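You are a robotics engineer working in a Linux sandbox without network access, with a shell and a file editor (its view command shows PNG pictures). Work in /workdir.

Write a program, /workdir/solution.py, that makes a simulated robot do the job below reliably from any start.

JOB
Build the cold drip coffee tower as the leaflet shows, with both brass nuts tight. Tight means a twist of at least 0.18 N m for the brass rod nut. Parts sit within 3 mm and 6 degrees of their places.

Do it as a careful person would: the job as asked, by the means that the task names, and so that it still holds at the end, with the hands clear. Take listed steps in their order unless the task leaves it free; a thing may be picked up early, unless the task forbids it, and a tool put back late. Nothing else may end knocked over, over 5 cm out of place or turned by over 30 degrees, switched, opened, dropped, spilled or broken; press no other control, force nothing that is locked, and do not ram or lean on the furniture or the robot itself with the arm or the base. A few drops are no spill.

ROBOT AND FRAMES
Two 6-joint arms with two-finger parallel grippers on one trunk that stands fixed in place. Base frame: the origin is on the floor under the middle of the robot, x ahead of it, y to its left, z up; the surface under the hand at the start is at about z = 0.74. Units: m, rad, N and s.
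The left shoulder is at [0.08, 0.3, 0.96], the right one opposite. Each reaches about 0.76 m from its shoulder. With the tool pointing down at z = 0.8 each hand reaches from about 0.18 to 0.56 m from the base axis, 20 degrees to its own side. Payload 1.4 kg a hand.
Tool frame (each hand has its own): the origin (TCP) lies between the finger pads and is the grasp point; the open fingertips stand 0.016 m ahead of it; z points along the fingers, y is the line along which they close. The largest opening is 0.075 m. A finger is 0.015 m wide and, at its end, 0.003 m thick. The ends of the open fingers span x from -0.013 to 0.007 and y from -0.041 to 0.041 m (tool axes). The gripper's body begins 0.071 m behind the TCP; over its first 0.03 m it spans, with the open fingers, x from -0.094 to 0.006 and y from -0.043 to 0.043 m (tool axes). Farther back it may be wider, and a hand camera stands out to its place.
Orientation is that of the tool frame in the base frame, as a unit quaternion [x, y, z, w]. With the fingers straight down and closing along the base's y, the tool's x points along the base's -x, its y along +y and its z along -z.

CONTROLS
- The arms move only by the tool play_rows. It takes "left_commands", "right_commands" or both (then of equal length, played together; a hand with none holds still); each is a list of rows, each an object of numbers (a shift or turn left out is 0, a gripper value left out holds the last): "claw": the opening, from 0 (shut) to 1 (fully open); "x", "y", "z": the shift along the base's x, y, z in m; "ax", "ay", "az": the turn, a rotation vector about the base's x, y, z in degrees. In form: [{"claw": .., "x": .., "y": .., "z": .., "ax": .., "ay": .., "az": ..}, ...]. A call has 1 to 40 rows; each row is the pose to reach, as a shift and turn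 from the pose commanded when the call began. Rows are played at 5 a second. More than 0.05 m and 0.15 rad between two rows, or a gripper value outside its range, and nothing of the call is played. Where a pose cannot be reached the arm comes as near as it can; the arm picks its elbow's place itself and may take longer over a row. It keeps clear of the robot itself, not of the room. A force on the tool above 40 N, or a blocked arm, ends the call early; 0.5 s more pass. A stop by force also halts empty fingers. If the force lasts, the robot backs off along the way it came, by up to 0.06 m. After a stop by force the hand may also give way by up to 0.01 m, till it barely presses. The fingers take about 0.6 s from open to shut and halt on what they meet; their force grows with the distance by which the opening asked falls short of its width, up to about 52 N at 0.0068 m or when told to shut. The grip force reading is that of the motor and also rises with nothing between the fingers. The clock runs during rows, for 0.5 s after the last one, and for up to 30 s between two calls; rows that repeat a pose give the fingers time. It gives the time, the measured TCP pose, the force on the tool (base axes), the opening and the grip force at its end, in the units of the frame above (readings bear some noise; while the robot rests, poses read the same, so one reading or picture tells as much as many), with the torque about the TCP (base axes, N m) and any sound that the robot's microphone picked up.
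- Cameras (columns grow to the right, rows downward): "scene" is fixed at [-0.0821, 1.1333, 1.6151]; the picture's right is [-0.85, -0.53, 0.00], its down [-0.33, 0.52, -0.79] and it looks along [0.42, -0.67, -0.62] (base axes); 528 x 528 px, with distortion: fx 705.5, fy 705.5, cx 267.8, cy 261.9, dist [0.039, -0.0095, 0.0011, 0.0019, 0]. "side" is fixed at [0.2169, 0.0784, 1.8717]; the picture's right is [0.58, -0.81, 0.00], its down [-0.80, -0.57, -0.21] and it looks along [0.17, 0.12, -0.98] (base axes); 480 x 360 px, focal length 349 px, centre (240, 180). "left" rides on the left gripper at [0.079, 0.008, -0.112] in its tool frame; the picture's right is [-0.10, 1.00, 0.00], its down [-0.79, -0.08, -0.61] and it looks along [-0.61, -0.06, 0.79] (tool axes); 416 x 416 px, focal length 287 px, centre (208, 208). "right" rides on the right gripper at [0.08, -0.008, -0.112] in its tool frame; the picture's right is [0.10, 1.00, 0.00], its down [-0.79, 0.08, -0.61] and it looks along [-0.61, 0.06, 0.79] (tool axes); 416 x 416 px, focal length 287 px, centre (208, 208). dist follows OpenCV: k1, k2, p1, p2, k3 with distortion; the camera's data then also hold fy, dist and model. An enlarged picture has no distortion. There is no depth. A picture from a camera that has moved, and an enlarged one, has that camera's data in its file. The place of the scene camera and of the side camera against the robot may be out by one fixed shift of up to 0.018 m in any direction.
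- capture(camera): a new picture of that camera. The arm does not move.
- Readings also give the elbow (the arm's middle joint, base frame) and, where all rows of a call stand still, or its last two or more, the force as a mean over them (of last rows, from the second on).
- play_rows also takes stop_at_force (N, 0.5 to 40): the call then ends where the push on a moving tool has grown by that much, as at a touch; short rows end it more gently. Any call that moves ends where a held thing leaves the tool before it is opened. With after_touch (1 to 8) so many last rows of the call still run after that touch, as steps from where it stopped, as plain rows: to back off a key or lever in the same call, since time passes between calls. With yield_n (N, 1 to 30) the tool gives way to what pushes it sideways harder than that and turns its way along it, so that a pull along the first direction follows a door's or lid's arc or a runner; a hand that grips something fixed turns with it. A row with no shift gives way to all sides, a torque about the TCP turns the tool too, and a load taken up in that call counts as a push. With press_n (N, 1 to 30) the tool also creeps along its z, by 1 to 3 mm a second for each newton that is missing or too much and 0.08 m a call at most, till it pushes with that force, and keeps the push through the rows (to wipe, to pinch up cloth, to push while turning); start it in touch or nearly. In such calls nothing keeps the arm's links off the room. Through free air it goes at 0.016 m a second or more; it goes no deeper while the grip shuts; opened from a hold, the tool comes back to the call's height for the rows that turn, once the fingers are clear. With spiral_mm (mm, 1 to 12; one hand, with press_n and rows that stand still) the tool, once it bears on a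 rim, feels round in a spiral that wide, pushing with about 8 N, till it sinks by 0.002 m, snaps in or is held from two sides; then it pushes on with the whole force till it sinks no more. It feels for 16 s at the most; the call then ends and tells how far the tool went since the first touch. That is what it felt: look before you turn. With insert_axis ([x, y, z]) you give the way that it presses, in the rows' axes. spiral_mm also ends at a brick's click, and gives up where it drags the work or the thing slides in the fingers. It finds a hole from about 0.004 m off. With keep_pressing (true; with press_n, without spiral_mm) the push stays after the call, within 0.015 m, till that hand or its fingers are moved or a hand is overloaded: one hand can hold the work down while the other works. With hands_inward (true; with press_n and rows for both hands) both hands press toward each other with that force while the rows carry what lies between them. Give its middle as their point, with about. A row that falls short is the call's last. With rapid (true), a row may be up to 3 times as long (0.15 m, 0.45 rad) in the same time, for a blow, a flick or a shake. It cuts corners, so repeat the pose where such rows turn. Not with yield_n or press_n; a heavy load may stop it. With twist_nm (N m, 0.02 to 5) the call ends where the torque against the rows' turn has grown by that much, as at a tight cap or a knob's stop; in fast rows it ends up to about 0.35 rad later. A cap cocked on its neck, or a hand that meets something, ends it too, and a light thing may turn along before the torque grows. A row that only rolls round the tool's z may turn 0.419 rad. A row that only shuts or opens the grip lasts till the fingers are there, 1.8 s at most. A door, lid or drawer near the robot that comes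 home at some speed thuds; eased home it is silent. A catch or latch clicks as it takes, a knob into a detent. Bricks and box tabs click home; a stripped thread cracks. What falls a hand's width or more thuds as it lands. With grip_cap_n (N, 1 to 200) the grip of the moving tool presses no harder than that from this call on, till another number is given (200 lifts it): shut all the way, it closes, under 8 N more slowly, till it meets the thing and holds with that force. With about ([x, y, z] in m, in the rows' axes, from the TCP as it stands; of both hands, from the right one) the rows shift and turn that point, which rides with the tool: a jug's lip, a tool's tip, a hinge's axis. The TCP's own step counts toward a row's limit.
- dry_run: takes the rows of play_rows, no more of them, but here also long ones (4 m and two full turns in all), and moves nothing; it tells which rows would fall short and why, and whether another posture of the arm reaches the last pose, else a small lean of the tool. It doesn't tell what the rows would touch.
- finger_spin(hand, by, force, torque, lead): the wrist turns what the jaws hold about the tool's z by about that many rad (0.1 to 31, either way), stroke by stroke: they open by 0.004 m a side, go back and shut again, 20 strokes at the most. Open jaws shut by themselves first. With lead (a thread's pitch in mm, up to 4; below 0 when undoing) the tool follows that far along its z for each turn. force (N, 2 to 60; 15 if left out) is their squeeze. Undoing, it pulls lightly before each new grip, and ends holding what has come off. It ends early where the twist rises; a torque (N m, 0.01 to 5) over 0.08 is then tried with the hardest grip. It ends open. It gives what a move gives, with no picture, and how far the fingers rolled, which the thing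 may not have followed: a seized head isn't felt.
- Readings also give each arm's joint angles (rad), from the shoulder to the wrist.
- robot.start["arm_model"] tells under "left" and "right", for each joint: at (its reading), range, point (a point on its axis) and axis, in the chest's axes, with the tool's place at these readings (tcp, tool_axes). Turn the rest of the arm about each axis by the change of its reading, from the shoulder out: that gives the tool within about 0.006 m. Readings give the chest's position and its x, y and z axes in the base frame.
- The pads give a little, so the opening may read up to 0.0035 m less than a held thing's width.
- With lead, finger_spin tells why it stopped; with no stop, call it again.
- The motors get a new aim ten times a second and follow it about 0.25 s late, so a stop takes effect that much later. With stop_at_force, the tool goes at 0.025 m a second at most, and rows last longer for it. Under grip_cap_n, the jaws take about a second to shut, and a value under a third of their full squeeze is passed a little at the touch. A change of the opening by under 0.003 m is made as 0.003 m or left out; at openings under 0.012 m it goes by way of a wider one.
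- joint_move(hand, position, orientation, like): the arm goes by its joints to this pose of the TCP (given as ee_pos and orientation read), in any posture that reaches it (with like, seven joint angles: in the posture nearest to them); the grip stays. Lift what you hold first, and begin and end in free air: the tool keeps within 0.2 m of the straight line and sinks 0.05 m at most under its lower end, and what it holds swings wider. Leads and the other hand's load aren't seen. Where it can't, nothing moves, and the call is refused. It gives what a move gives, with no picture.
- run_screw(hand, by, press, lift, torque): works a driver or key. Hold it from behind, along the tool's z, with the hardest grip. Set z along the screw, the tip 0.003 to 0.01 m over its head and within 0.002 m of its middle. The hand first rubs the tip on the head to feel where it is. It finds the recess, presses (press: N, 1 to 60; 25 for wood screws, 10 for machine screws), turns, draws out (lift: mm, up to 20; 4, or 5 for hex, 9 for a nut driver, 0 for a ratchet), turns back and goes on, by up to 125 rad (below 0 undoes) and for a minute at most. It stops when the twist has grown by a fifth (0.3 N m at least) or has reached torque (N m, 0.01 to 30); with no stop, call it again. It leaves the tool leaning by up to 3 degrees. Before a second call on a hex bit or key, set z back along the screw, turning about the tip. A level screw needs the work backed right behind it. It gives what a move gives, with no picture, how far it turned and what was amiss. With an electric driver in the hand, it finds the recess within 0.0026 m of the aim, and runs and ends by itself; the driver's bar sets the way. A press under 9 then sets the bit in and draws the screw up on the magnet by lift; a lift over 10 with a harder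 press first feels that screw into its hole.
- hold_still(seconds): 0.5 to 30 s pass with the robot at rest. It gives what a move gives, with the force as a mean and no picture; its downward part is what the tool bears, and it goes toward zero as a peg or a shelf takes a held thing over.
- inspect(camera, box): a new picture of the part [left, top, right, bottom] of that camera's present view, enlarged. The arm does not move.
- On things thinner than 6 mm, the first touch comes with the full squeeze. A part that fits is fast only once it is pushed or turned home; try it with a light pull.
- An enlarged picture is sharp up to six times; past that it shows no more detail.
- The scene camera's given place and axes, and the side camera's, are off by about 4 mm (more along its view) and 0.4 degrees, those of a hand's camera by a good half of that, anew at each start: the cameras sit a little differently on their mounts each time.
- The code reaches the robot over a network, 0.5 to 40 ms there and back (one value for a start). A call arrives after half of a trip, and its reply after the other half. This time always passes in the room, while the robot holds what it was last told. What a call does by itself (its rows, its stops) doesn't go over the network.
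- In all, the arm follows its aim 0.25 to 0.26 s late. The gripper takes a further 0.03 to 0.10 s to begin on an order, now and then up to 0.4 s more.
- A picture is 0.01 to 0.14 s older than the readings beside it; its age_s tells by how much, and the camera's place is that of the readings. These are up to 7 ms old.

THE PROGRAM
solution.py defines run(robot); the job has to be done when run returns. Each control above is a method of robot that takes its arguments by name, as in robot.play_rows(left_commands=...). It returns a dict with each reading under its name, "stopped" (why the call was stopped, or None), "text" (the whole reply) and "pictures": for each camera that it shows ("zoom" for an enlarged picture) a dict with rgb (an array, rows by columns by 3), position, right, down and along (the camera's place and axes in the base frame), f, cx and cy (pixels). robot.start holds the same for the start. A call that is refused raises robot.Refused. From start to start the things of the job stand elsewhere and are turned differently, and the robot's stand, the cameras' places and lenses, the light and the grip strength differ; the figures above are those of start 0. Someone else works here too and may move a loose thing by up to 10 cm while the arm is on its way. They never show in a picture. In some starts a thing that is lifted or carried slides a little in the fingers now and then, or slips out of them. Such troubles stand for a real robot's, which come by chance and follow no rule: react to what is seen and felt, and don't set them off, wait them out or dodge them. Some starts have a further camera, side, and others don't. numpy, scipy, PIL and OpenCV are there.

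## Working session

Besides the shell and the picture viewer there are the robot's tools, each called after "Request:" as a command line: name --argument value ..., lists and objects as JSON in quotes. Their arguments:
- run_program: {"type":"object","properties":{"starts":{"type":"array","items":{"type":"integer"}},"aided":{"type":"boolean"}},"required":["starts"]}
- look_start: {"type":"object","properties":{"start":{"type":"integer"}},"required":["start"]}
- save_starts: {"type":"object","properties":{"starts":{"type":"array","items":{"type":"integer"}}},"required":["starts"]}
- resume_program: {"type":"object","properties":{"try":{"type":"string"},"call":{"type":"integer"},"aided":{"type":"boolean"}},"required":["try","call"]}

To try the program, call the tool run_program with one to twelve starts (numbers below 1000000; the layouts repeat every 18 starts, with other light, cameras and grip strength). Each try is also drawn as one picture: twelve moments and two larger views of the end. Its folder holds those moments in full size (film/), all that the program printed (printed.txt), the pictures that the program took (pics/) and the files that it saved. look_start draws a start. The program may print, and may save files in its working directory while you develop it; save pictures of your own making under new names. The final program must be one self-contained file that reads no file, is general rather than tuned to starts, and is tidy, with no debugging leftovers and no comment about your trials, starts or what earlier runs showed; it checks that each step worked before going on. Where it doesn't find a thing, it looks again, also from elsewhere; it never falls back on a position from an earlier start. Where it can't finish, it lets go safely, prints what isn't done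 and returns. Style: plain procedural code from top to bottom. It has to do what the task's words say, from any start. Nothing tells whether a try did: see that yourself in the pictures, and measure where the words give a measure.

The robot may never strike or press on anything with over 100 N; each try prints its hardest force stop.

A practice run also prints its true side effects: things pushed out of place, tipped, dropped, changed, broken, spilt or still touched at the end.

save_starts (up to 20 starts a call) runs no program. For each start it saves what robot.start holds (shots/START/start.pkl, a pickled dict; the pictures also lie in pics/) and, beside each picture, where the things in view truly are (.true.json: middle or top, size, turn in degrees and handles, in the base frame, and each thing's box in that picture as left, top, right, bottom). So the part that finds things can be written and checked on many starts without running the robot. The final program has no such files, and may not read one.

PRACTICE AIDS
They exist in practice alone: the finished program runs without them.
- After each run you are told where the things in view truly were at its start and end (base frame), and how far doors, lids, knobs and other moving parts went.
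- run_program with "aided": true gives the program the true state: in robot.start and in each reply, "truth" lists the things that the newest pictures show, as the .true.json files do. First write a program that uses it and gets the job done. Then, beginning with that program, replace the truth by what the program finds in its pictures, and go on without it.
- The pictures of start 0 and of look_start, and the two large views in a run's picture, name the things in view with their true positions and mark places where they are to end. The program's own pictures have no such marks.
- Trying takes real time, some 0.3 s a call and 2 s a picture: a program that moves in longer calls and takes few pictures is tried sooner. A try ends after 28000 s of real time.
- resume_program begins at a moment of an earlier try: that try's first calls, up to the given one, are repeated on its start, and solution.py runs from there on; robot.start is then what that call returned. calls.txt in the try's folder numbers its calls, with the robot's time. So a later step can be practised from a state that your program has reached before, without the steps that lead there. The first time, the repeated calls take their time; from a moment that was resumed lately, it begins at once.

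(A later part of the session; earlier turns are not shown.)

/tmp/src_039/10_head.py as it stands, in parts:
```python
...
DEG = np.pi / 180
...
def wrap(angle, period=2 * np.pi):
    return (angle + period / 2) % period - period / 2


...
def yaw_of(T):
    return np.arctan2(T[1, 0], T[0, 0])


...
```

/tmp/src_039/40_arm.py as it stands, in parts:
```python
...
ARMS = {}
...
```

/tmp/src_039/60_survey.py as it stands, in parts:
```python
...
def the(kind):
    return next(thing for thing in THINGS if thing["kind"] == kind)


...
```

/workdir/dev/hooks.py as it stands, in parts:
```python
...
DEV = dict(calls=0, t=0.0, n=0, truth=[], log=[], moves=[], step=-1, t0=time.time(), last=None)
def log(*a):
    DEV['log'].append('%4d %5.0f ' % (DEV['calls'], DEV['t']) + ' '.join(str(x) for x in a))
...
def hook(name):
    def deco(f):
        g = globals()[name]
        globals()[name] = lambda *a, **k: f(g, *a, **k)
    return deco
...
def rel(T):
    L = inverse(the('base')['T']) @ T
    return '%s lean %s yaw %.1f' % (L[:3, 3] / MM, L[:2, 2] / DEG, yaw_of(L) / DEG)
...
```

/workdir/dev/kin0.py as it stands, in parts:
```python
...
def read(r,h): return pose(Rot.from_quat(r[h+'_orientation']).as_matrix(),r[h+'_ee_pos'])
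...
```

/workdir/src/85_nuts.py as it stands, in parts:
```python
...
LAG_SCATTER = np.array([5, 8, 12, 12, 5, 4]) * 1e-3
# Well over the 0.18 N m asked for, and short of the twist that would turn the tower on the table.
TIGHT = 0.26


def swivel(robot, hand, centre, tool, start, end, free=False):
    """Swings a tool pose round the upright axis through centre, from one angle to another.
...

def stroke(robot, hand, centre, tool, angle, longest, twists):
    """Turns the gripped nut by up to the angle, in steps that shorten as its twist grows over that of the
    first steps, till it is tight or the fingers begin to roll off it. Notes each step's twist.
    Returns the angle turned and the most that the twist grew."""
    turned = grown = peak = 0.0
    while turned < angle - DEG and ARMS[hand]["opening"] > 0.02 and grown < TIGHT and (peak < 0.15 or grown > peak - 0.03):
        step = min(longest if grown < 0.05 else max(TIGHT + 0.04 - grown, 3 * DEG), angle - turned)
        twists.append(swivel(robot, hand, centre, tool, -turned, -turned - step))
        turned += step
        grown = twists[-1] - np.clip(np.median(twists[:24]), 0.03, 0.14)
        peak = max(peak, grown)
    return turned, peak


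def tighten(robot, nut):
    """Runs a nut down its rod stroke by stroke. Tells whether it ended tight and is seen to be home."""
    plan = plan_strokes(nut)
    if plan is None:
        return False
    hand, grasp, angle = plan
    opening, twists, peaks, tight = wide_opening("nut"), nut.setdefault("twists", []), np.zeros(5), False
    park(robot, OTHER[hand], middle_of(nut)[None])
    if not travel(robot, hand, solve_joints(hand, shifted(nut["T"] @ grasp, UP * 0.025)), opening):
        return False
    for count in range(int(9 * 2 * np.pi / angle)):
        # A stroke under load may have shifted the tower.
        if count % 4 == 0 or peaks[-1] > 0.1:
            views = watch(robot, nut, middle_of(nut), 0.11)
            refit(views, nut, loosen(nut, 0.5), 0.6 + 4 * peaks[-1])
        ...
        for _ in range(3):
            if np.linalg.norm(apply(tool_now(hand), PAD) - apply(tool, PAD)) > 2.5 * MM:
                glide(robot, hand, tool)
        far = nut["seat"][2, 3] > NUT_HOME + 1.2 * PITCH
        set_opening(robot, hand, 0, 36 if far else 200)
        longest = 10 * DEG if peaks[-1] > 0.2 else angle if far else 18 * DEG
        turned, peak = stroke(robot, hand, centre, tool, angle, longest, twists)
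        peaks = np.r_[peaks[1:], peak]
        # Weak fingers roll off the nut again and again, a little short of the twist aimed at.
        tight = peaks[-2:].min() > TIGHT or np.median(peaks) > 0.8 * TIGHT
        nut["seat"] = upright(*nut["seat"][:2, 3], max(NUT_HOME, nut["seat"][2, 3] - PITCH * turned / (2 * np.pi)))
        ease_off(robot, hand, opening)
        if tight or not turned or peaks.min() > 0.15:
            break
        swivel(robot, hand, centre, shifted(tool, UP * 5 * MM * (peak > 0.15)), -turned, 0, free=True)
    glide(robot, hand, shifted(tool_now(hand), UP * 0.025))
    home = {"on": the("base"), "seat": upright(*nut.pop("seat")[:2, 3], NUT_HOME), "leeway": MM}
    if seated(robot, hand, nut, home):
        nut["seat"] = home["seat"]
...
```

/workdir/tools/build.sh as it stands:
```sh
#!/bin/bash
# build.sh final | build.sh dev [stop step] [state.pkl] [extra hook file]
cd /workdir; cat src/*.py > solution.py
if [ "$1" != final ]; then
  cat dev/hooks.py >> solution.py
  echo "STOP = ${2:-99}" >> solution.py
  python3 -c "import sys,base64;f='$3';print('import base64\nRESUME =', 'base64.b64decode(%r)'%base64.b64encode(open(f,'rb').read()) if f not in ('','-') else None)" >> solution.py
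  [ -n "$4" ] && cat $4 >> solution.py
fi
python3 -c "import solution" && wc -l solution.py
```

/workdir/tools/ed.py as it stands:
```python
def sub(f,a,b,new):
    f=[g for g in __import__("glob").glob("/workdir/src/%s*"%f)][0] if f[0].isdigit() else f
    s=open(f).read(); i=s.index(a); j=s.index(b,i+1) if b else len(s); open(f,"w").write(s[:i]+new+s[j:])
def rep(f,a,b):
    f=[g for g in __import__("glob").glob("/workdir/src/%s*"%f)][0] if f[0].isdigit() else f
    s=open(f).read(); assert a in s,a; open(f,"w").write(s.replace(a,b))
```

```bash
cd /workdir && python3 - <<'E'
exec(open('tools/ed.py').read())
sub('85','def stroke(','def tighten','''def stroke(robot, hand, centre, tool, angle, longest, twists):
    """Turns the gripped nut by up to the angle, in steps that shorten as its twist grows over that of the
    first steps, till it is tight, the fingers begin to roll off it, or a firm twist grows no further.
    Notes each step's twist. Returns the angle turned and the most that the twist grew."""
    turned = grown = peak = firm_steps = 0
    while turned < angle - DEG and ARMS[hand]["opening"] > 0.02:
        step = min(longest if grown < 0.05 else max(TIGHT + 0.04 - grown, 3 * DEG), angle - turned)
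        twists.append(swivel(robot, hand, centre, tool, -turned, -turned - step))
        turned += step
        grown = twists[-1] - np.clip(np.median(twists[:24]), 0.03, 0.14)
        peak, firm_steps = max(peak, grown), firm_steps + int(grown > FIRM)
        if grown > TIGHT or firm_steps > 2 or peak > max(0.15, grown + 0.03):
            break
    return turned, peak


''')
rep('85','''# Well over the 0.18 N m asked for, and short of the twist that would turn the tower on the table.
TIGHT = 0.26
''','''# The twist aimed at lies well over the 0.18 N m asked for. A firm one will do where
# the fingers roll off the nut again and again, or the whole tower turns on the table.
TIGHT, FIRM = 0.26, 0.21
''')
rep('85','''        # Weak fingers roll off the nut again and again, a little short of the twist aimed at.
        tight = peaks[-2:].min() > TIGHT or np.median(peaks) > 0.8 * TIGHT
''','''        tower_turns = wrap(heading - yaw_of(the("base")["T"])) > 3 * DEG
        tight = (peaks > TIGHT).sum() >= 2 or (peaks > FIRM).sum() >= (2 if tower_turns else 3)
''')
rep('85','''    hand, grasp, angle = plan
''','''    (hand, grasp, angle), heading = plan, yaw_of(the("base")["T"])
''')
open('dev/x_centre.py','w').write('''@hook('centre_load')
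def _(g, robot, hand):
    part = ARMS[hand]['held']; a = rel(part['T']); n = DEV['calls']; g(robot, hand); log('CENTRE', part['kind'], DEV['calls'] - n, a.split('yaw')[0], '->', rel(part['T']).split('yaw')[0])
''')
E
tools/build.sh dev 8 - dev/x_centre.py
```

```text
2635 solution.py
```

Request:
run_program --starts '[300,301,303,307,137,153]' --aided true

```text
start 300: the program ran to its end; ended at 818 s after 490 calls; force stops 0; side effects: none; picture: runs/040_start300/film.png
truly, at the start (base frame, m): cork mat middle [0.58, -0.062, 0.744], turned -151.0 degrees; red banded beaker middle [0.541, -0.534, 0.772], turned 66.0 degrees; long wooden spindle middle [0.332, 0.265, 0.784], turned -89.0 degrees; short wooden spindle middle [0.358, 0.168, 0.771], turned -119.0 degrees; wooden yoke middle [0.516, 0.179, 0.745], turned 103.0 degrees; long wooden spindle middle [0.575, -0.163, 0.784], turned 37.0 degrees; short wooden spindle middle [0.298, -0.285, 0.771], turned -162.0 degrees; wooden yoke middle [0.423, -0.245, 0.745], turned -103.0 degrees; green banded grounds cup middle [0.442, 0.33, 0.768], turned -71.0 degrees; blue banded water flask middle [0.7, 0.225, 0.783], turned 103.0 degrees; steel stem sieve middle [0.256, -0.175, 0.761], turned -64.0 degrees; white drip spreader middle [0.548, -0.259, 0.747], turned 69.0 degrees; blue drip valve middle [0.578, -0.362, 0.792], turned 73.0 degrees; wooden flask lid middle [0.566, 0.368, 0.747], turned 20.0 degrees; brass rod nut middle [0.308, -0.06, 0.748], turned 9.0 degrees; brass rod nut middle [0.303, 0.113, 0.748], turned 117.0 degrees
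truly, at the end (base frame, m): cork mat middle [0.455, -0.04, 0.764], turned -174.0 degrees; red banded beaker middle [0.455, -0.04, 0.801], turned 101.0 degrees; long wooden spindle middle [0.455, 0.03, 0.804], turned -116.0 degrees; wooden yoke middle [0.454, -0.04, 0.853], turned 90.0 degrees; long wooden spindle middle [0.455, -0.11, 0.804], turned 45.0 degrees; short wooden spindle middle [0.298, -0.285, 0.771], turned -162.0 degrees; wooden yoke middle [0.423, -0.245, 0.745], turned -103.0 degrees; green banded grounds cup middle [0.455, -0.041, 0.87], turned -136.0 degrees; blue banded water flask middle [0.7, 0.225, 0.783], turned 103.0 degrees; steel stem sieve middle [0.454, -0.04, 0.867], turned -21.0 degrees; white drip spreader middle [0.454, -0.041, 0.899], turned 99.0 degrees; blue drip valve middle [0.578, -0.362, 0.792], turned 73.0 degrees; wooden flask lid middle [0.566, 0.368, 0.747], turned 20.0 degrees; brass rod nut middle [0.308, -0.06, 0.748], turned 9.0 degrees; brass rod nut middle [0.303, 0.113, 0.748], turned 117.0 degrees; coffee tower base middle [0.455, -0.04, 0.84], turned -90.0 degrees
step 8  490   818 end real 880 cpu 180 mem 339

start 301: the program ran to its end; ended at 1510 s after 1031 calls; force stops 0; side effects: none; picture: runs/040_start301/film.png
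truly, at the start (base frame, m): cork mat middle [0.337, 0.055, 0.744], turned 102.0 degrees; red banded beaker middle [0.396, -0.216, 0.772], turned 11.0 degrees; long wooden spindle middle [0.607, 0.333, 0.784], turned -41.0 degrees; short wooden spindle middle [0.585, 0.27, 0.771], turned 85.0 degrees; wooden yoke middle [0.376, 0.338, 0.745], turned 111.0 degrees; long wooden spindle middle [0.733, -0.379, 0.784], turned -98.0 degrees; short wooden spindle middle [0.632, -0.189, 0.771], turned -105.0 degrees; wooden yoke middle [0.493, -0.35, 0.745], turned -91.0 degrees; green banded grounds cup middle [0.418, 0.155, 0.768], turned -20.0 degrees; blue banded water flask middle [0.516, 0.349, 0.783], turned 132.0 degrees; steel stem sieve middle [0.612, -0.042, 0.761], turned 11.0 degrees; white drip spreader middle [0.387, -0.482, 0.747], turned 136.0 degrees; blue drip valve middle [0.347, -0.371, 0.792], turned 46.0 degrees; wooden flask lid middle [0.612, 0.495, 0.747], turned -73.0 degrees; brass rod nut middle [0.315, 0.175, 0.748], turned -150.0 degrees; brass rod nut middle [0.413, -0.078, 0.748], turned -99.0 degrees
truly, at the end (base frame, m): cork mat middle [0.505, 0.011, 0.764], turned 53.0 degrees; red banded beaker middle [0.506, 0.01, 0.801], turned 15.0 degrees; long wooden spindle middle [0.504, 0.08, 0.804], turned -71.0 degrees; short wooden spindle middle [0.585, 0.27, 0.771], turned 85.0 degrees; wooden yoke middle [0.504, 0.01, 0.853], turned 90.0 degrees; long wooden spindle middle [0.505, -0.061, 0.804], turned -64.0 degrees; short wooden spindle middle [0.632, -0.189, 0.771], turned -105.0 degrees; wooden yoke middle [0.493, -0.35, 0.745], turned -91.0 degrees; green banded grounds cup middle [0.505, 0.009, 0.87], turned -74.0 degrees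; blue banded water flask middle [0.516, 0.349, 0.783], turned 132.0 degrees; steel stem sieve middle [0.504, 0.01, 0.867], turned 4.0 degrees; white drip spreader middle [0.505, 0.01, 0.899], turned -158.0 degrees; blue drip valve middle [0.347, -0.371, 0.792], turned 46.0 degrees; wooden flask lid middle [0.612, 0.495, 0.747], turned -73.0 degrees; brass rod nut middle [0.315, 0.175, 0.748], turned -150.0 degrees; brass rod nut middle [0.413, -0.078, 0.748], turned -99.0 degrees
step 8 1031  1510 end real 1463 cpu 275 mem 334

start 303: the program ran to its end; ended at 853 s after 556 calls; force stops 0; side effects: none; picture: runs/040_start303/film.png
truly, at the start (base frame, m): cork mat middle [0.77, 0.404, 0.744], turned -161.0 degrees; red banded beaker middle [0.677, -0.45, 0.772], turned -125.0 degrees; long wooden spindle middle [0.709, 0.175, 0.784], turned 0.0 degrees; short wooden spindle middle [0.535, 0.412, 0.771], turned 174.0 degrees; wooden yoke middle [0.593, 0.262, 0.745], turned 94.0 degrees; long wooden spindle middle [0.535, -0.334, 0.784], turned 172.0 degrees; short wooden spindle middle [0.46, -0.352, 0.771], turned 43.0 degrees; wooden yoke middle [0.643, -0.205, 0.745], turned 75.0 degrees; green banded grounds cup middle [0.485, -0.043, 0.768], turned -122.0 degrees; blue banded water flask middle [0.476, 0.093, 0.783], turned -175.0 degrees; steel stem sieve middle [0.472, -0.163, 0.761], turned -13.0 degrees; white drip spreader middle [0.473, -0.249, 0.747], turned 142.0 degrees; blue drip valve middle [0.567, -0.453, 0.792], turned 54.0 degrees; wooden flask lid middle [0.455, 0.281, 0.747], turned -123.0 degrees; brass rod nut middle [0.715, 0.119, 0.748], turned 5.0 degrees; brass rod nut middle [0.469, 0.167, 0.748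], turned 84.0 degrees
truly, at the end (base frame, m): cork mat middle [0.605, 0.011, 0.764], turned -178.0 degrees; red banded beaker middle [0.604, 0.01, 0.801], turned -113.0 degrees; long wooden spindle middle [0.604, 0.08, 0.804], turned -8.0 degrees; short wooden spindle middle [0.535, 0.412, 0.771], turned 174.0 degrees; wooden yoke middle [0.604, 0.01, 0.853], turned 90.0 degrees; long wooden spindle middle [0.605, -0.06, 0.804], turned -168.0 degrees; short wooden spindle middle [0.46, -0.352, 0.771], turned 43.0 degrees; wooden yoke middle [0.643, -0.205, 0.745], turned 75.0 degrees; green banded grounds cup middle [0.603, 0.01, 0.87], turned -90.0 degrees; blue banded water flask middle [0.476, 0.093, 0.783], turned -175.0 degrees; steel stem sieve middle [0.603, 0.011, 0.867], turned 2.0 degrees; white drip spreader middle [0.604, 0.01, 0.899], turned 162.0 degrees; blue drip valve middle [0.567, -0.453, 0.792], turned 54.0 degrees; wooden flask lid middle [0.455, 0.281, 0.747], turned -123.0 degrees; brass rod nut middle [0.715, 0.119, 0.748], turned 5.0 degrees; brass rod nut middle [0.469, 0.167, 0.748], turned 84.0 degrees
step 8  556   853 end real 851 cpu 152 mem 330

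start 307: the program ran to its end; ended at 864 s after 506 calls; force stops 0; side effects: none; picture: runs/040_start307/film.png
truly, at the start (base frame, m): cork mat middle [0.338, -0.002, 0.744], turned -73.0 degrees; red banded beaker middle [0.508, -0.578, 0.772], turned -11.0 degrees; long wooden spindle middle [0.629, 0.201, 0.784], turned -93.0 degrees; short wooden spindle middle [0.491, 0.235, 0.771], turned 106.0 degrees; wooden yoke middle [0.543, 0.064, 0.745], turned -78.0 degrees; long wooden spindle middle [0.786, -0.529, 0.784], turned -64.0 degrees; short wooden spindle middle [0.59, -0.482, 0.771], turned -74.0 degrees; wooden yoke middle [0.391, -0.327, 0.745], turned -158.0 degrees; green banded grounds cup middle [0.413, 0.125, 0.768], turned 120.0 degrees; blue banded water flask middle [0.689, 0.15, 0.783], turned -176.0 degrees; steel stem sieve middle [0.553, -0.289, 0.761], turned -153.0 degrees; white drip spreader middle [0.615, -0.41, 0.747], turned -120.0 degrees; blue drip valve middle [0.417, -0.617, 0.792], turned 126.0 degrees; wooden flask lid middle [0.32, 0.24, 0.747], turned 85.0 degrees; brass rod nut middle [0.592, -0.091, 0.748], turned 45.0 degrees; brass rod nut middle [0.427, 0.0, 0.748], turned -1.0 degrees
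truly, at the end (base frame, m): cork mat middle [0.505, -0.14, 0.764], turned -115.0 degrees; red banded beaker middle [0.505, -0.139, 0.801], turned 19.0 degrees; long wooden spindle middle [0.505, -0.07, 0.804], turned -153.0 degrees; short wooden spindle middle [0.491, 0.235, 0.771], turned 106.0 degrees; wooden yoke middle [0.504, -0.141, 0.853], turned -90.0 degrees; long wooden spindle middle [0.504, -0.21, 0.804], turned -59.0 degrees; short wooden spindle middle [0.59, -0.482, 0.771], turned -74.0 degrees; wooden yoke middle [0.391, -0.327, 0.745], turned -158.0 degrees; green banded grounds cup middle [0.504, -0.142, 0.87], turned 72.0 degrees; blue banded water flask middle [0.689, 0.15, 0.783], turned -176.0 degrees; steel stem sieve middle [0.504, -0.141, 0.867], turned -133.0 degrees; white drip spreader middle [0.504, -0.142, 0.899], turned -72.0 degrees; blue drip valve middle [0.417, -0.617, 0.792], turned 126.0 degrees; wooden flask lid middle [0.32, 0.24, 0.747], turned 85.0 degrees; brass rod nut middle [0.441, -0.414, 0.748], turned 26.0 degrees; brass rod nut middle [0.427, 0.0, 0.748], turned -1.0 degrees
step 8  506   864 end real 872 cpu 176 mem 337

start 137: the program ran to its end; ended at 782 s after 459 calls; force stops 0; side effects: none; picture: runs/040_start137/film.png
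truly, at the start (base frame, m): cork mat middle [0.323, -0.055, 0.744], turned -15.0 degrees; red banded beaker middle [0.268, -0.459, 0.772], turned 13.0 degrees; long wooden spindle middle [0.579, 0.208, 0.784], turned 99.0 degrees; short wooden spindle middle [0.586, 0.01, 0.771], turned -17.0 degrees; wooden yoke middle [0.469, 0.251, 0.745], turned 82.0 degrees; long wooden spindle middle [0.363, -0.311, 0.784], turned 19.0 degrees; short wooden spindle middle [0.675, -0.41, 0.771], turned 13.0 degrees; wooden yoke middle [0.622, -0.288, 0.745], turned -54.0 degrees; green banded grounds cup middle [0.275, -0.205, 0.768], turned -45.0 degrees; blue banded water flask middle [0.481, 0.075, 0.783], turned -113.0 degrees; steel stem sieve middle [0.438, -0.29, 0.761], turned -28.0 degrees; white drip spreader middle [0.405, -0.492, 0.747], turned 155.0 degrees; blue drip valve middle [0.519, -0.492, 0.792], turned 43.0 degrees; wooden flask lid middle [0.367, 0.39, 0.747], turned -123.0 degrees; brass rod nut middle [0.279, 0.132, 0.748], turned 47.0 degrees; brass rod nut middle [0.395, 0.111, 0.748], turned -68.0 degrees
truly, at the end (base frame, m): cork mat middle [0.455, -0.09, 0.764], turned -51.0 degrees; red banded beaker middle [0.456, -0.089, 0.801], turned 72.0 degrees; long wooden spindle middle [0.454, -0.02, 0.804], turned 76.0 degrees; short wooden spindle middle [0.586, 0.01, 0.771], turned -17.0 degrees; wooden yoke middle [0.469, 0.251, 0.745], turned 82.0 degrees; long wooden spindle middle [0.454, -0.16, 0.804], turned 43.0 degrees; short wooden spindle middle [0.675, -0.41, 0.771], turned 13.0 degrees; wooden yoke middle [0.454, -0.091, 0.853], turned 90.0 degrees; green banded grounds cup middle [0.454, -0.091, 0.87], turned 18.0 degrees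; blue banded water flask middle [0.481, 0.075, 0.783], turned -113.0 degrees; steel stem sieve middle [0.454, -0.092, 0.867], turned -6.0 degrees; white drip spreader middle [0.455, -0.09, 0.899], turned -152.0 degrees; blue drip valve middle [0.519, -0.492, 0.792], turned 43.0 degrees; wooden flask lid middle [0.367, 0.39, 0.747], turned -123.0 degrees; brass rod nut middle [0.279, 0.132, 0.748], turned 47.0 degrees; brass rod nut middle [0.395, 0.111, 0.748], turned -68.0 degrees
step 8  459   781 end real 801 cpu 157 mem 342

start 153: the program ran to its end; ended at 765 s after 472 calls; force stops 0; side effects: none; picture: runs/040_start153/film.png
truly, at the start (base frame, m): cork mat middle [0.268, 0.23, 0.744], turned 127.0 degrees; red banded beaker middle [0.558, -0.328, 0.772], turned 78.0 degrees; long wooden spindle middle [0.417, 0.332, 0.784], turned -72.0 degrees; short wooden spindle middle [0.531, 0.403, 0.771], turned 48.0 degrees; wooden yoke middle [0.411, 0.199, 0.745], turned -75.0 degrees; long wooden spindle middle [0.522, -0.175, 0.784], turned 39.0 degrees; short wooden spindle middle [0.344, -0.481, 0.771], turned 82.0 degrees; wooden yoke middle [0.399, -0.317, 0.745], turned 109.0 degrees; green banded grounds cup middle [0.271, 0.077, 0.768], turned -116.0 degrees; blue banded water flask middle [0.578, 0.334, 0.783], turned -2.0 degrees; steel stem sieve middle [0.525, -0.492, 0.761], turned 129.0 degrees; white drip spreader middle [0.271, -0.233, 0.747], turned -39.0 degrees; blue drip valve middle [0.578, -0.011, 0.792], turned 156.0 degrees; wooden flask lid middle [0.779, 0.215, 0.747], turned 58.0 degrees; brass rod nut middle [0.37, -0.191, 0.748], turned 167.0 degrees; brass rod nut middle [0.583, -0.203, 0.748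], turned -158.0 degrees
truly, at the end (base frame, m): cork mat middle [0.455, -0.04, 0.764], turned 72.0 degrees; red banded beaker middle [0.455, -0.039, 0.801], turned 82.0 degrees; long wooden spindle middle [0.455, 0.03, 0.804], turned -99.0 degrees; short wooden spindle middle [0.531, 0.403, 0.771], turned 48.0 degrees; wooden yoke middle [0.454, -0.04, 0.853], turned -90.0 degrees; long wooden spindle middle [0.455, -0.11, 0.804], turned 45.0 degrees; short wooden spindle middle [0.344, -0.481, 0.771], turned 82.0 degrees; wooden yoke middle [0.399, -0.317, 0.745], turned 109.0 degrees; green banded grounds cup middle [0.454, -0.041, 0.87], turned -123.0 degrees; blue banded water flask middle [0.578, 0.334, 0.783], turned -2.0 degrees; steel stem sieve middle [0.455, -0.04, 0.867], turned -171.0 degrees; white drip spreader middle [0.454, -0.04, 0.899], turned -10.0 degrees; blue drip valve middle [0.578, -0.011, 0.792], turned 156.0 degrees; wooden flask lid middle [0.779, 0.215, 0.747], turned 58.0 degrees; brass rod nut middle [0.37, -0.191, 0.748], turned 167.0 degrees; brass rod nut middle [0.583, -0.203, 0.748], turned -158.0 degrees
step 8  472   765 end real 823 cpu 166 mem 342
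```

```bash
cd /workdir && grep -h CENTRE runs/040_*/log.txt | cut -c12-130 | tr -s ' '; grep -E "STEP|plan |False|MOVED|found|SOUND" runs/040_start301/log.txt | grep -v " dip \|bring_obs" | cut -c1-120 | head -60
```

```text
CENTRE cup 3 [ 0.2 0.8 103.8] lean [-0.4 -0.5] -> [ -1.1 -0.2 104.3] lean [-0.1 -0.2] 
CENTRE sieve 2 [ -2.5 2.3 108.5] lean [ 0.1 -1.7] -> [ -0.4 0.3 109.7] lean [-0.4 -1.3] 
CENTRE spreader 1 [ -1.6 1.7 152.8] lean [ 0.2 -0.6] -> [ -0.3 0.3 153.7] lean [-0.2 -0.3] 
CENTRE cup 3 [ -0.6 2.4 102.9] lean [ 0.6 -1.3] -> [ -0.4 -1.6 103.8] lean [ 0.4 -0.5] 
CENTRE sieve 1 [ -1.8 2.2 108. ] lean [ 0.8 -1.9] -> [ 0.1 0.4 108.7] lean [ 0.3 -1.5] 
CENTRE spreader 3 [ 0.9 0.2 152.9] lean [-0.2 -0.5] -> [ 0.8 -0.3 153.7] lean [-0.1 -0.4] 
CENTRE cup 3 [ -0.1 1.8 103.4] lean [-0.4 -1.3] -> [ -0.1 0.2 104.9] lean [-0.4 -0.9] 
CENTRE sieve 3 [ 0.9 1.3 109.5] lean [-1. -0.8] -> [ -0.9 -1. 110.2] lean [-0.6 -0.2] 
CENTRE spreader 3 [ 0.4 1.1 152.3] lean [ 0.5 -0.3] -> [ -0.3 0.2 152.6] lean [ 0.5 -0.2] 
CENTRE cup 2 [ -0.6 2.1 102.9] lean [ 1. -1.2] -> [ -0.3 0.4 104.4] lean [ 0.9 -0.7] 
CENTRE sieve 3 [ -1.2 1.2 113.9] lean [ 0.5 -0.9] -> [ -0.5 0.7 114.6] lean [ 0.3 -0.8] 
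CENTRE spreader 2 [ -0.8 1.1 152.2] lean [ 0.3 -0.2] -> [ -0.4 -0. 153. ] lean [-0.1 0. ] 
CENTRE cup 3 [ 2. 2. 102.8] lean [-1.1 -0.8] -> [ 0.2 0.1 104.1] lean [-0.7 -0.3] 
CENTRE sieve 3 [ 2.9 2.8 117. ] lean [-0. -0.6] -> [ 0.9 1.8 118.5] lean [ 0.6 -0.4] 
CENTRE spreader 3 [ -0.3 2.3 151.3] lean [ 0. -0.9] -> [ 0.2 1.3 153. ] lean [-0.1 -0.4] 
CENTRE cup 3 [ 0.1 1.9 103.3] lean [ 0.5 -1.5] -> [ -0.7 0.7 104. ] lean [ 0.6 -1.2] 
CENTRE sieve 3 [ -1.1 3.3 106.7] lean [ 0.8 -1.6] -> [ -0.3 1.2 107.7] lean [ 0.4 -1.2] 
CENTRE spreader 3 [ -0.9 3. 152.6] lean [ 0.5 -0.5] -> [ -1.6 1.1 153.6] lean [ 0.4 -0.1] 
  81   170 ==== STEP 0 ('mat', 'base', 0, 20, 24, 24) real 280
  81   170 plan mat [339.3  53.5 740. ] ('right', 'tilt 25', True) 4.4s
 124   250 ==== STEP 1 ('beaker', 'base', 0, 29, 29, 29) real 335
 124   250 plan beaker [ 397.9 -220.1  740. ] ('right', 'tilt 25', True) 2.6s
 154   309 line_up False
 170   331 line_up False
 186   352 line_up False
 202   373 line_up False
 202   373 put False
 226   414  poise False 20 [ 4.   3.   0.   0.6 -0.5 -0.1] h 14.6 el 1.98
 226   414 line_up False
 250   445  poise False 20 [ 2.2  1.1  0.   0.3 -0.3 -0.1] h 14.0 el 1.99
 250   445 line_up False
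 274   476  poise False 20 [ 2.6  2.2  0.   0.4 -0.4  0. ] h 14.1 el 1.98
 274   476 line_up False
 298   508  poise False 20 [ 2.5  2.2  0.   0.3 -0.4  0. ] h 14.1 el 1.98
 298   508 line_up False
 298   508 put False
 323   542  poise False 20 [ 5.3  1.6  0.   0.2 -1.   0.1] h 13.9 el 1.77
 323   542 line_up False
 348   575  poise False 20 [ 4.2  0.2  0.   0.1 -0.7 -0.1] h 13.7 el 1.77
 348   575 line_up False
 373   607  poise False 20 [ 3.   0.1  0.  -0.1 -0.4 -0. ] h 13.3 el 1.76
 373   607 line_up False
 398   638  poise False 20 [ 2.   1.5  0.   0.  -0.3 -0. ] h 13.6 el 1.76
 398   638 line_up False
 398   638 put False
 422   673  poise False 20 [ 2.3  3.3  0.   0.6 -0.3  0. ] h 13.5 el 1.98
 422   673 line_up False
 446   704  poise False 20 [ 1.3  3.6  0.   0.6 -0.3  0. ] h 13.6 el 1.98
 446   704 line_up False
 470   735  poise False 20 [ 3.1  2.8  0.   0.5 -0.4 -0.1] h 13.8 el 1.97
 470   735 line_up False
 494   766  poise False 20 [ 2.8  3.1  0.   0.5 -0.5  0. ] h 13.2 el 1.98
 494   766 line_up False
 494   766 put False
 518   797  poise False 20 [ 2.2  1.3  0.   0.2 -0.2 -0.1] h 13.2 el 1.68
 518   797 line_up False
 542   828  poise False 20 [ 2.   1.8  0.   0.2 -0.3 -0. ] h 13.0 el 1.68
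 542   828 line_up False
 566   860  poise False 20 [ 2.9  2.5  0.   0.4 -0.3 -0.1] h 13.5 el 1.67
 566   860 line_up False
 587   886  lower False 1 [ 5.9  9.2 26.3  2.  -1.4  0. ] F [-3.4, -4.5, 9.8]
 587   886 put False
 606   910  lower False 1 [14.6 14.9 26.7  3.3 -2.9 -0. ] F [-5.1, -4.5, 11.7]
 618   923  lower False 1 [13.8 14.1 26.5  3.3 -2.8 -0.4] F [-5.1, -4.0, 12.5]
 630   937  lower False 1 [11.7 12.9 26.3  2.8 -2.5 -0.2] F [-4.3, -4.7, 12.5]
 644   954  lower False 1 [12.4 14.7 26.2  3.1 -2.8  0.1] F [-3.4, -3.8, 12.7]
 644   954 put False
 654   966  lower False 2 [ 8.7  8.3 25.7  1.7 -2.  -0. ] F [-2.9, -0.7, 8.1]
 664   978  lower False 2 [ 9.2  8.3 25.6  1.8 -2.  -0. ] F [-4.3, -2.7, 9.3]
 674   989  lower False 2 [10.6  8.  25.3  1.8 -2.1 -0.1] F [-0.4, 0.2, 10.2]
 684  1000  lower False 2 [ 6.5  7.9 25.4  1.5 -1.8  0.2] F [-3.3, -2.4, 10.1]
 684  1000 put False
 700  1019 plan beaker [ 529.8 -198.6  740. ] ('right', 'tilt 25', True) 2.6s
 737  1075 ==== STEP 2 ('long', 'base', 1, 20, 200, 200) real 1101
 737  1075 plan long [613.1 330.7 740. ] ('left', 'tilt 60', True) 3.1s
 786  1154 ==== STEP 3 ('long', 'base', -1, 20, 200, 200) real 1159
 786  1154 plan long [ 736.1 -385.9  740. ] ('right', 'tilt 60', True) 2.6s
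 832  1226 ==== STEP 4 ('yoke', 'base', 0, 108, 200, 200) real 1216
```

```bash
cd /workdir; awk '$1>=124&&$1<=202' runs/040_start301/log.txt | cut -c1-220 | head -70; cat src/65_watch.py
```

```text
 124   250  refit mat 2 [ 0.6  0.8 20.7] lean [-1.1 -0.3] yaw -137.9 moved [-0.8  0.7  0.7  1.1  0.3 -0. ] le 0.95/0.6 [ 0.2  0.9 -0.3] ri 0.91/0.6 [ 2.5  0.7 -0.2] sc 0.74/0.2 [0.1 0.3 0.1]
 124   250  TRUTH cork mat [0.504, 0.01, 0.764] [0.76, 0.769] 0 54.0
 124   250 seated True
 124   250 ==== STEP 1 ('beaker', 'base', 0, 29, 29, 29) real 335
 124   250 plan beaker [ 397.9 -220.1  740. ] ('right', 'tilt 25', True) 2.6s
 132   269  refit beaker 2 [-227.6  108.7    0. ] lean [0. 0.] yaw -89.6 moved [0.2 0.1 0.  0.  0.  0. ] ri 0.88/1.0 [-0.4  0.2 -0.4] sc 0.92/0.3 [ 0.1 -0.1 -0.1] si 0.00/0.0 [0.  0.2 0. ]
 134   271  refit beaker 1 [-227.6  108.1    0. ] lean [0. 0.] yaw -89.5 moved [ 0.5 -0.   0.   0.   0.   0. ] ri 0.88/1.0 [-0.2 -0.  -0.5]
 136   275  poise True 2 [ 0.4 -0.   0.   0.5  0.2 -0.1] h 7.7 el 2.27
 138   278  dip True 2 0.7 dq [ 2 21  0  0  2  3] lag [ -3  21   6   5 -11 -10]
 139   280  opening (0, 25) 0.0554 22.1
 140   282 pick True
 143   298 bring_observer False
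 146   298  refit beaker 0 [-2.8  1.8 55.8] lean [-0.3 -0.3] yaw -96.7 moved [-0.3 -0.4 -1.   0.5  0.7  0. ] le 0.00/0.4 [-0.3  0.4  0.1] ri 0.22/0.7 [3.1 0.2 0.4] sc 0.00/0.1 [0.1 0.3 0.2]
 147   303 bring_observer False
 150   303  refit beaker 0 [-2.8  2.1 55.4] lean [ 0.2 -4.8] yaw -96.7 moved [-0.7 -0.4 -1.5 -0.   5.2 -0. ] le 0.00/0.3 [ 1.8 -1.1 -0.8] ri 0.25/0.7 [3.1 0.4 0.2] sc 0.12/0.2 [0.1 0.3 0.2]
 151   309 bring_observer False
 154   309  refit beaker 0 [-2.7  2.  57.3] lean [ 0.  -0.5] yaw -96.7 moved [-0.6 -0.4  0.4  0.1  0.9 -0. ] le 0.00/0.5 [ 0.3 -1.4  0.4] ri 0.10/0.7 [3.  0.4 0.4] sc 0.00/0.1 [0.1 0.3 0.2]
 154   309 line_up False
 158   314  refit beaker 0 [ 2.2 -3.6 60.1] lean [-0.2 -0.4] yaw -95.7 moved [-2.   0.6  2.9 -0.2  1.5  0. ] le 0.00/0.5 [ 0.1 -1.9  0.5] ri 0.29/0.6 [ 1.7  1.5 -0.1] sc 0.00/0.0 [0.1 0.2 0.1]
 159   319 bring_observer False
 162   319  refit beaker 0 [ 2.  -3.3 60.3] lean [ 1.  -0.6] yaw -95.6 moved [-2.4  0.6  3.1 -1.3  1.7 -0. ] le 0.00/0.2 [-0.7 -1.  -0.2] ri 0.26/0.6 [ 2.   1.6 -0.2] sc 0.00/0.0 [0.1 0.2 0.1]
 163   325 bring_observer False
 166   325  refit beaker 0 [ 1.6 -4.  54.6] lean [-0.8 -5.2] yaw -95.6 moved [-1.9  0.2 -2.5  0.5  6.3 -0. ] le 0.00/0.3 [ 2.3 -0.9 -1.1] ri 0.36/0.7 [0.3 0.6 0.3] sc 0.18/0.2 [0.1 0.3 0.2]
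 167   331 bring_observer False
 170   331  refit beaker 0 [ 2.  -3.5 60.6] lean [-0.4 -2. ] yaw -95.6 moved [-2.2  0.4  3.6  0.   3.1 -0. ] le 0.08/0.5 [ 0.9 -0.9  0.5] ri 0.27/0.6 [1.8 1.3 0.2] sc 0.00/0.0 [0.1 0.2 0.1]
 170   331 line_up False
 174   336  refit beaker 0 [ 2.4 -3.7 59.9] lean [-0.3 -0.4] yaw -95.7 moved [-1.3 -0.8  2.8 -0.1  1.6 -0. ] le 0.00/0.5 [ 0.8 -1.2  0.6] ri 0.23/0.6 [ 2.8  0.  -0.2] sc 0.00/0.0 [0.1 0.1 0.1]
 175   340 bring_observer False
 178   340  refit beaker 0 [ 2.3 -4.  58.6] lean [ 1.1 -3.6] yaw -95.7 moved [-1.2 -0.7  1.5 -1.5  4.8 -0. ] le 0.21/0.4 [-0.2  1.5  0.2] ri 0.32/0.7 [ 2.7  0.2 -0.2] sc 0.00/0.1 [0.1 0.1 0.1]
 179   346 bring_observer False
 182   346  refit beaker 0 [ 2.3 -3.3 59.1] lean [ 0.3 -0.8] yaw -95.7 moved [-1.9 -0.5  1.9 -0.8  2.  -0. ] le 0.00/0.1 [ 1.  -0.2 -1.1] ri 0.20/0.6 [ 2.8  0.4 -0.3] sc 0.00/0.0 [0.1 0.2 0.1]
 183   352 bring_observer False
 186   352  refit beaker 0 [ 2.3 -4.  59.7] lean [-0.5 -0.8] yaw -95.8 moved [-1.3 -0.6  2.5  0.1  2.  -0. ] le 0.00/0.5 [ 0.3 -1.2  0.3] ri 0.23/0.6 [ 2.7  0.3 -0.3] sc 0.00/0.0 [0.2 0.2 0.1]
 186   352 line_up False
 190   356  refit beaker 0 [ 2.3 -4.  59.8] lean [ 0.4 -0.5] yaw -96.1 moved [-1.9  0.1  2.9 -0.9  1.6  0. ] le 0.00/0.5 [ 0.1 -1.4  0.2] ri 0.28/0.6 [ 2.2  1.  -0.1] sc 0.00/0.0 [0.2 0.1 0. ]
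 191   362 bring_observer False
 194   362  refit beaker 0 [ 2.2 -3.4 60.2] lean [ 0.2 -2.4] yaw -96.1 moved [-2.5  0.2  3.3 -0.7  3.5 -0. ] le 0.49/0.2 [ 0.2  0.6 -0.1] ri 0.24/0.6 [2.2 1.2 0. ] sc 0.00/0.0 [0.2 0.1 0.1]
 195   367 bring_observer False
 198   367  refit beaker 0 [ 2.4 -3.5 55.3] lean [ 0.1 -2.6] yaw -96.1 moved [-2.5  0.5 -1.7 -0.5  3.9 -0. ] le 0.00/0.4 [ 2.3 -0.9 -1. ] ri 0.20/0.7 [ 2.2  1.4 -0.1] sc 0.00/0.1 [0.2 0.2 0.2]
 199   373 bring_observer False
 202   373  refit beaker 0 [ 2.3 -4.1 57.9] lean [-0.2 -2.4] yaw -96.2 moved [-2.1  0.3  1.  -0.2  3.7  0. ] le 0.05/0.5 [ 0.6 -0.7 -0.1] ri 0.14/0.7 [ 2.1  1.2 -0.2] sc 0.00/0.1 [0.1 0.2 0.1]
 202   373 line_up False
 202   373 put False
# ---------------------------------------------------------------- keeping track of the parts

def can_see(camera, thing):
    lens = lens_now(camera)
    view = hide_arms(dict(lens, camera=camera, clear=np.ones(lens["size"][::-1], np.uint8)))
    points = outline(view, thing, surroundings())[0]
    return len(points) > 0 and sample(view["clear"], project(view, points)[None]).sum() > 15


def watch(robot, thing, centre, radius):
    """Views of a ball round centre, from every camera that has some of the thing in sight."""
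    return [take_view(robot, camera, centre, radius) for camera in (*HANDS, *FIXED_CAMERAS) if can_see(camera, thing)]


def tower():
    return [thing for thing in THINGS if "seat" in thing]


def loosen_tower(shift):
    """Lets the base slide on the table by about so many mm, with what sits on it."""
    base, loose = the("base")["T"], []
    for thing in tower():
        thing["T"] = base @ thing["seat"]
        basis = np.eye(6)[:, [0, 1, 5]]
        basis[:3, 2] = np.cross(UP, thing["T"][:3, 3] - base[:3, 3])
        slack = 0 if thing["kind"] == "base" else 1.5 if is_vessel(thing) else 0.5
        loose.append(loosen(thing, (slack, slack, 0), 0, ("tower", np.zeros(3), basis * [MM, MM, 0.6 * DEG] * shift)))
    return loose


def loosen_views(views):
    return [loosen(view, *((1.5, 0.2) if view["camera"] in HANDS else (0.3, 0))) for view in views]


def refit(views, thing, freedom, slide=0.2):
    """Fits a thing anew, and the tower, which may have slid by some mm, while the other things
    steady the views. Tells from how many sides the thing is then plainly seen: 0, 1 or 2."""
    fit(views, landmarks(), loosen_views(views) + loosen_tower(slide) + [freedom], (6, 4, 2.5, 1.5, 1.5), surroundings())
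    sights = []
    for view in views:
        share, visible = support([view], thing, surroundings())
        if share > least_support(thing) + 0.05 and visible * min(1, pixels_per_mm(view, thing)) > 0.13:
            sights.append(unit(middle_of(thing) - view["T"][:3, 3]))
    if any(np.linalg.norm(np.cross(a, b)) > 0.4 for a in sights for b in sights):
        return 2
    return int(support(views, thing, surroundings())[0] > least_support(thing))


def best_fit(views, thing, starts, freedom, others):
    """Fits a thing from each of some poses, and leaves it where the views bear it out best."""
    ends = []
    for start in starts:
        thing["T"] = start
        fit(views, [thing], [freedom(thing, 8)], (8, 5, 3, 2), others)
        ends.append((support(views, thing, others, 2)[0], thing["T"]))
    thing["T"] = max(ends, key=lambda end: end[0])[1]


def tower_in_place(views, least):
    shares, visible = np.transpose([support(views, thing, surroundings()) for thing in tower()
                                    if thing["kind"] in ("base", "long", "short", "yoke")])
    return (shares - least) @ visible > -0.03


def find_tower(robot):
    """Follows the tower to where it has slid."""
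    base = the("base")
    before = base["T"]
    views = watch(robot, base, middle_of(base), 0.22)
    starts = candidates(views, "base", before[:3, 3], 0.1, [])
    starts += [before @ upright(0, 0, 0, yaw * DEG) for yaw in (0, -6, 6)]
    best_fit(views, base, starts, on_table, without(surroundings(), *tower()))
    base["T"] = upright(*base["T"][:3, 3], yaw_of(before) + wrap(yaw_of(base["T"]) - yaw_of(before), np.pi))
    fit(views, tower(), loosen_tower(3), (6, 4, 2), surroundings())


def examine(robot, part, centre, slide):
    """Measures the pose of a part that is off the table against the things round centre, also if it lies
    well off where it was thought to be. Returns the views, and from how many sides it was seen."""
    views, expected = watch(robot, part, centre, 0.11), part["T"]
    sides = refit(views, part, in_the_air(part), slide)
    if not tower_in_place(views, 0.65):
        part["T"] = expected
        find_tower(robot)
        views = [dict(view, T=lens_now(view["camera"])["T"]) for view in views]
        sides = refit(views, part, in_the_air(part), 1.5)
        if not tower_in_place(views, 0.5):
            return views, 0
    if sides < 2 or support(views, part, surroundings())[0] < least_support(part) + 0.15:
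        twists = np.vstack([np.eye(6), -np.eye(6)]) * np.repeat([9 * MM, 14 * DEG], 3)
        pivot = upright(0, 0, SHAPES[part["kind"]]["height"] * 0.75)
        starts = [part["T"]] + [twisted(expected @ pivot, twist) @ inverse(pivot) for twist in twists]
        trial = dict(part)
        best_fit(views, trial, starts, in_the_air, without(surroundings(), part))
        shares = [support(views, thing, without(surroundings(), part))[0] for thing in (part, trial)]
        if shares[1] > max(shares[0] + 0.12, least_support(part) + 0.1):
            part["T"] = trial["T"]
            sides = refit(views, part, in_the_air(part))
    return views, sides


def arm_error(views, hand, point):
    """By how much the hand truly stands off its reckoned place, near a point."""
    for view in views:
        if view["camera"] == hand:
            return apply(view["T"] @ inverse(lens_now(hand)["T"]), point) - point
    return np.zeros(3)


def find_again(views, part, reach, leans=(0,), level=TABLE):
    """Seeks a part round its last place."""
    THINGS[:] = without(THINGS, part)
    views = [dict(view) for view in views]
    fit(views, landmarks(), loosen_views(views), (6, 4, 2), surroundings())
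    found = hunt(views, part["kind"], np.r_[part["T"][:2, 3], level], reach, leans)
    part.update(found or {})
    THINGS.append(part)
    return found is not None


def notice_moves(views, centre):
    """Follows loose parts near centre that someone has moved. Tells whether there were any."""
    moved = False
    for part in [t for t in loose_parts() if np.linalg.norm(t["T"][:3, 3] - centre) < 0.25]:
        before, (share, visible) = part["T"], support(views, part, surroundings(), 3)
        if visible > 0.5 and share < least_support(part) and find_again(views, part, 0.12) \
                and np.linalg.norm(twist_between(before, part["T"]) * [1, 1, 0, 0, 0, 0.06]) > 0.015:
            moved = True
        else:
            part["T"] = before
    return moved


def search_for(robot, part):
    """Looks for a lost part, upright or toppled: with all cameras, then from other places, and last on top of other things."""
    centre, leans = np.r_[part["T"][:2, 3], TABLE], (0, *TOPPLED.get(part["kind"], ()))
    hands = sorted(HANDS, key=lambda h: -SIDE[h] * centre[1])
    park(robot, hands[1], centre[None])
    look_at(robot, hands[0], centre, bearing(hands[0], centre), 0.9)
    close = [take_view(robot, camera, centre, 0.2) for camera in (hands[0], *FIXED_CAMERAS)]
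    if find_again(close, part, 0.15, leans):
        return True
    for hand in HANDS:
        park(robot, hand)
    views = [take_mosaic(robot, camera) for camera in FIXED_CAMERAS]
    for hand in hands:
        if find_again(views, part, 2 * TABLE_REACH, leans):
            return True
        targets = [centre, centre] + [np.array([x, y * SIDE[hand], TABLE]) for x in (0.35, 0.65) for y in (0.15, 0.5)]
        for target, aside in zip(targets, (-0.9, 0.9, 0, 0, 0, 0)):
            if look_at(robot, hand, target, bearing(hand, target) + aside, 1.0):
                views.append(take_view(robot, hand))
        park(robot, hand)
    return find_again(views, part, 2 * TABLE_REACH, leans) or find_again(close + views, part, 0.3, leans, TABLE + 0.018)


def mottle(view, nut):
    """How unevenly bright the upper end of a standing nut is: its cap is plain, unlike the end with the hole."""
    face = middle_of(nut) + UP * SHAPES["nut"]["height"] / 2 + grid(6 * MM, 0.5 * MM)
    dark, bright = np.percentile(sample(view["rgb"], project(view, face)[None]).sum(2), (5, 95))
    return (bright - dark) / (bright + 1)


def way_up(views, part):
    """The pose that suits the views best: on either end, or else the one that the part was found in."""
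    poses = [resting(part["kind"], *middle_of(part)[:2], 0, lean) for lean in (0, np.pi)]
    if min(np.abs((T - part["T"])[:3, 2:]).max() for T in poses) > 0.004:
        poses.append(part["T"])
    shares, mottles = np.zeros(len(poses)), []
    for view in views:
        for i, T in enumerate(poses):
            trial = dict(part, T=T)
            fit([view], [trial], [on_table(trial, 8)], (6, 4, 2.5, 1.5), without(THINGS, part))
            shares[i] += support([view], trial, without(THINGS, part), 0.7)[0]
            if part["kind"] == "nut" and i == 0:
                mottles.append(mottle(view, trial))
    return poses[int(min(mottles) > 0.5) if mottles and shares.argmax() < 2 else shares.argmax()]


def check_way_up(robot, part):
    """Tells from close, low views which way up a squat part lies after a fall, and notes its pose."""
    centre, views = middle_of(part), []
    hand = "left" if centre[1] > 0 else "right"
    for aside in (-0.6, 0.6):
        if look_at(robot, hand, centre, bearing(hand, centre) + aside, 0.4):
            views.append(take_view(robot, hand, centre, 0.06))
    part["T"] = way_up(views, part)


def recover(robot, part):
    """Finds a part anew if it is lost. Tells whether its pose is then known."""
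    if part["T"][2, 3] < TABLE + 0.012 and lean_of(part["T"]) < 0.3:
        part["T"] = upright(*middle_of(part)[:2], TABLE, yaw_of(part["T"]))
    if part.pop("lost", False) and not search_for(robot, part):
        return False
    if part.get("fallen") and part["kind"] in ("nut", "lid", "spreader"):
        check_way_up(robot, part)
        part["fallen"] = shows_yaw(part)
    return True
```

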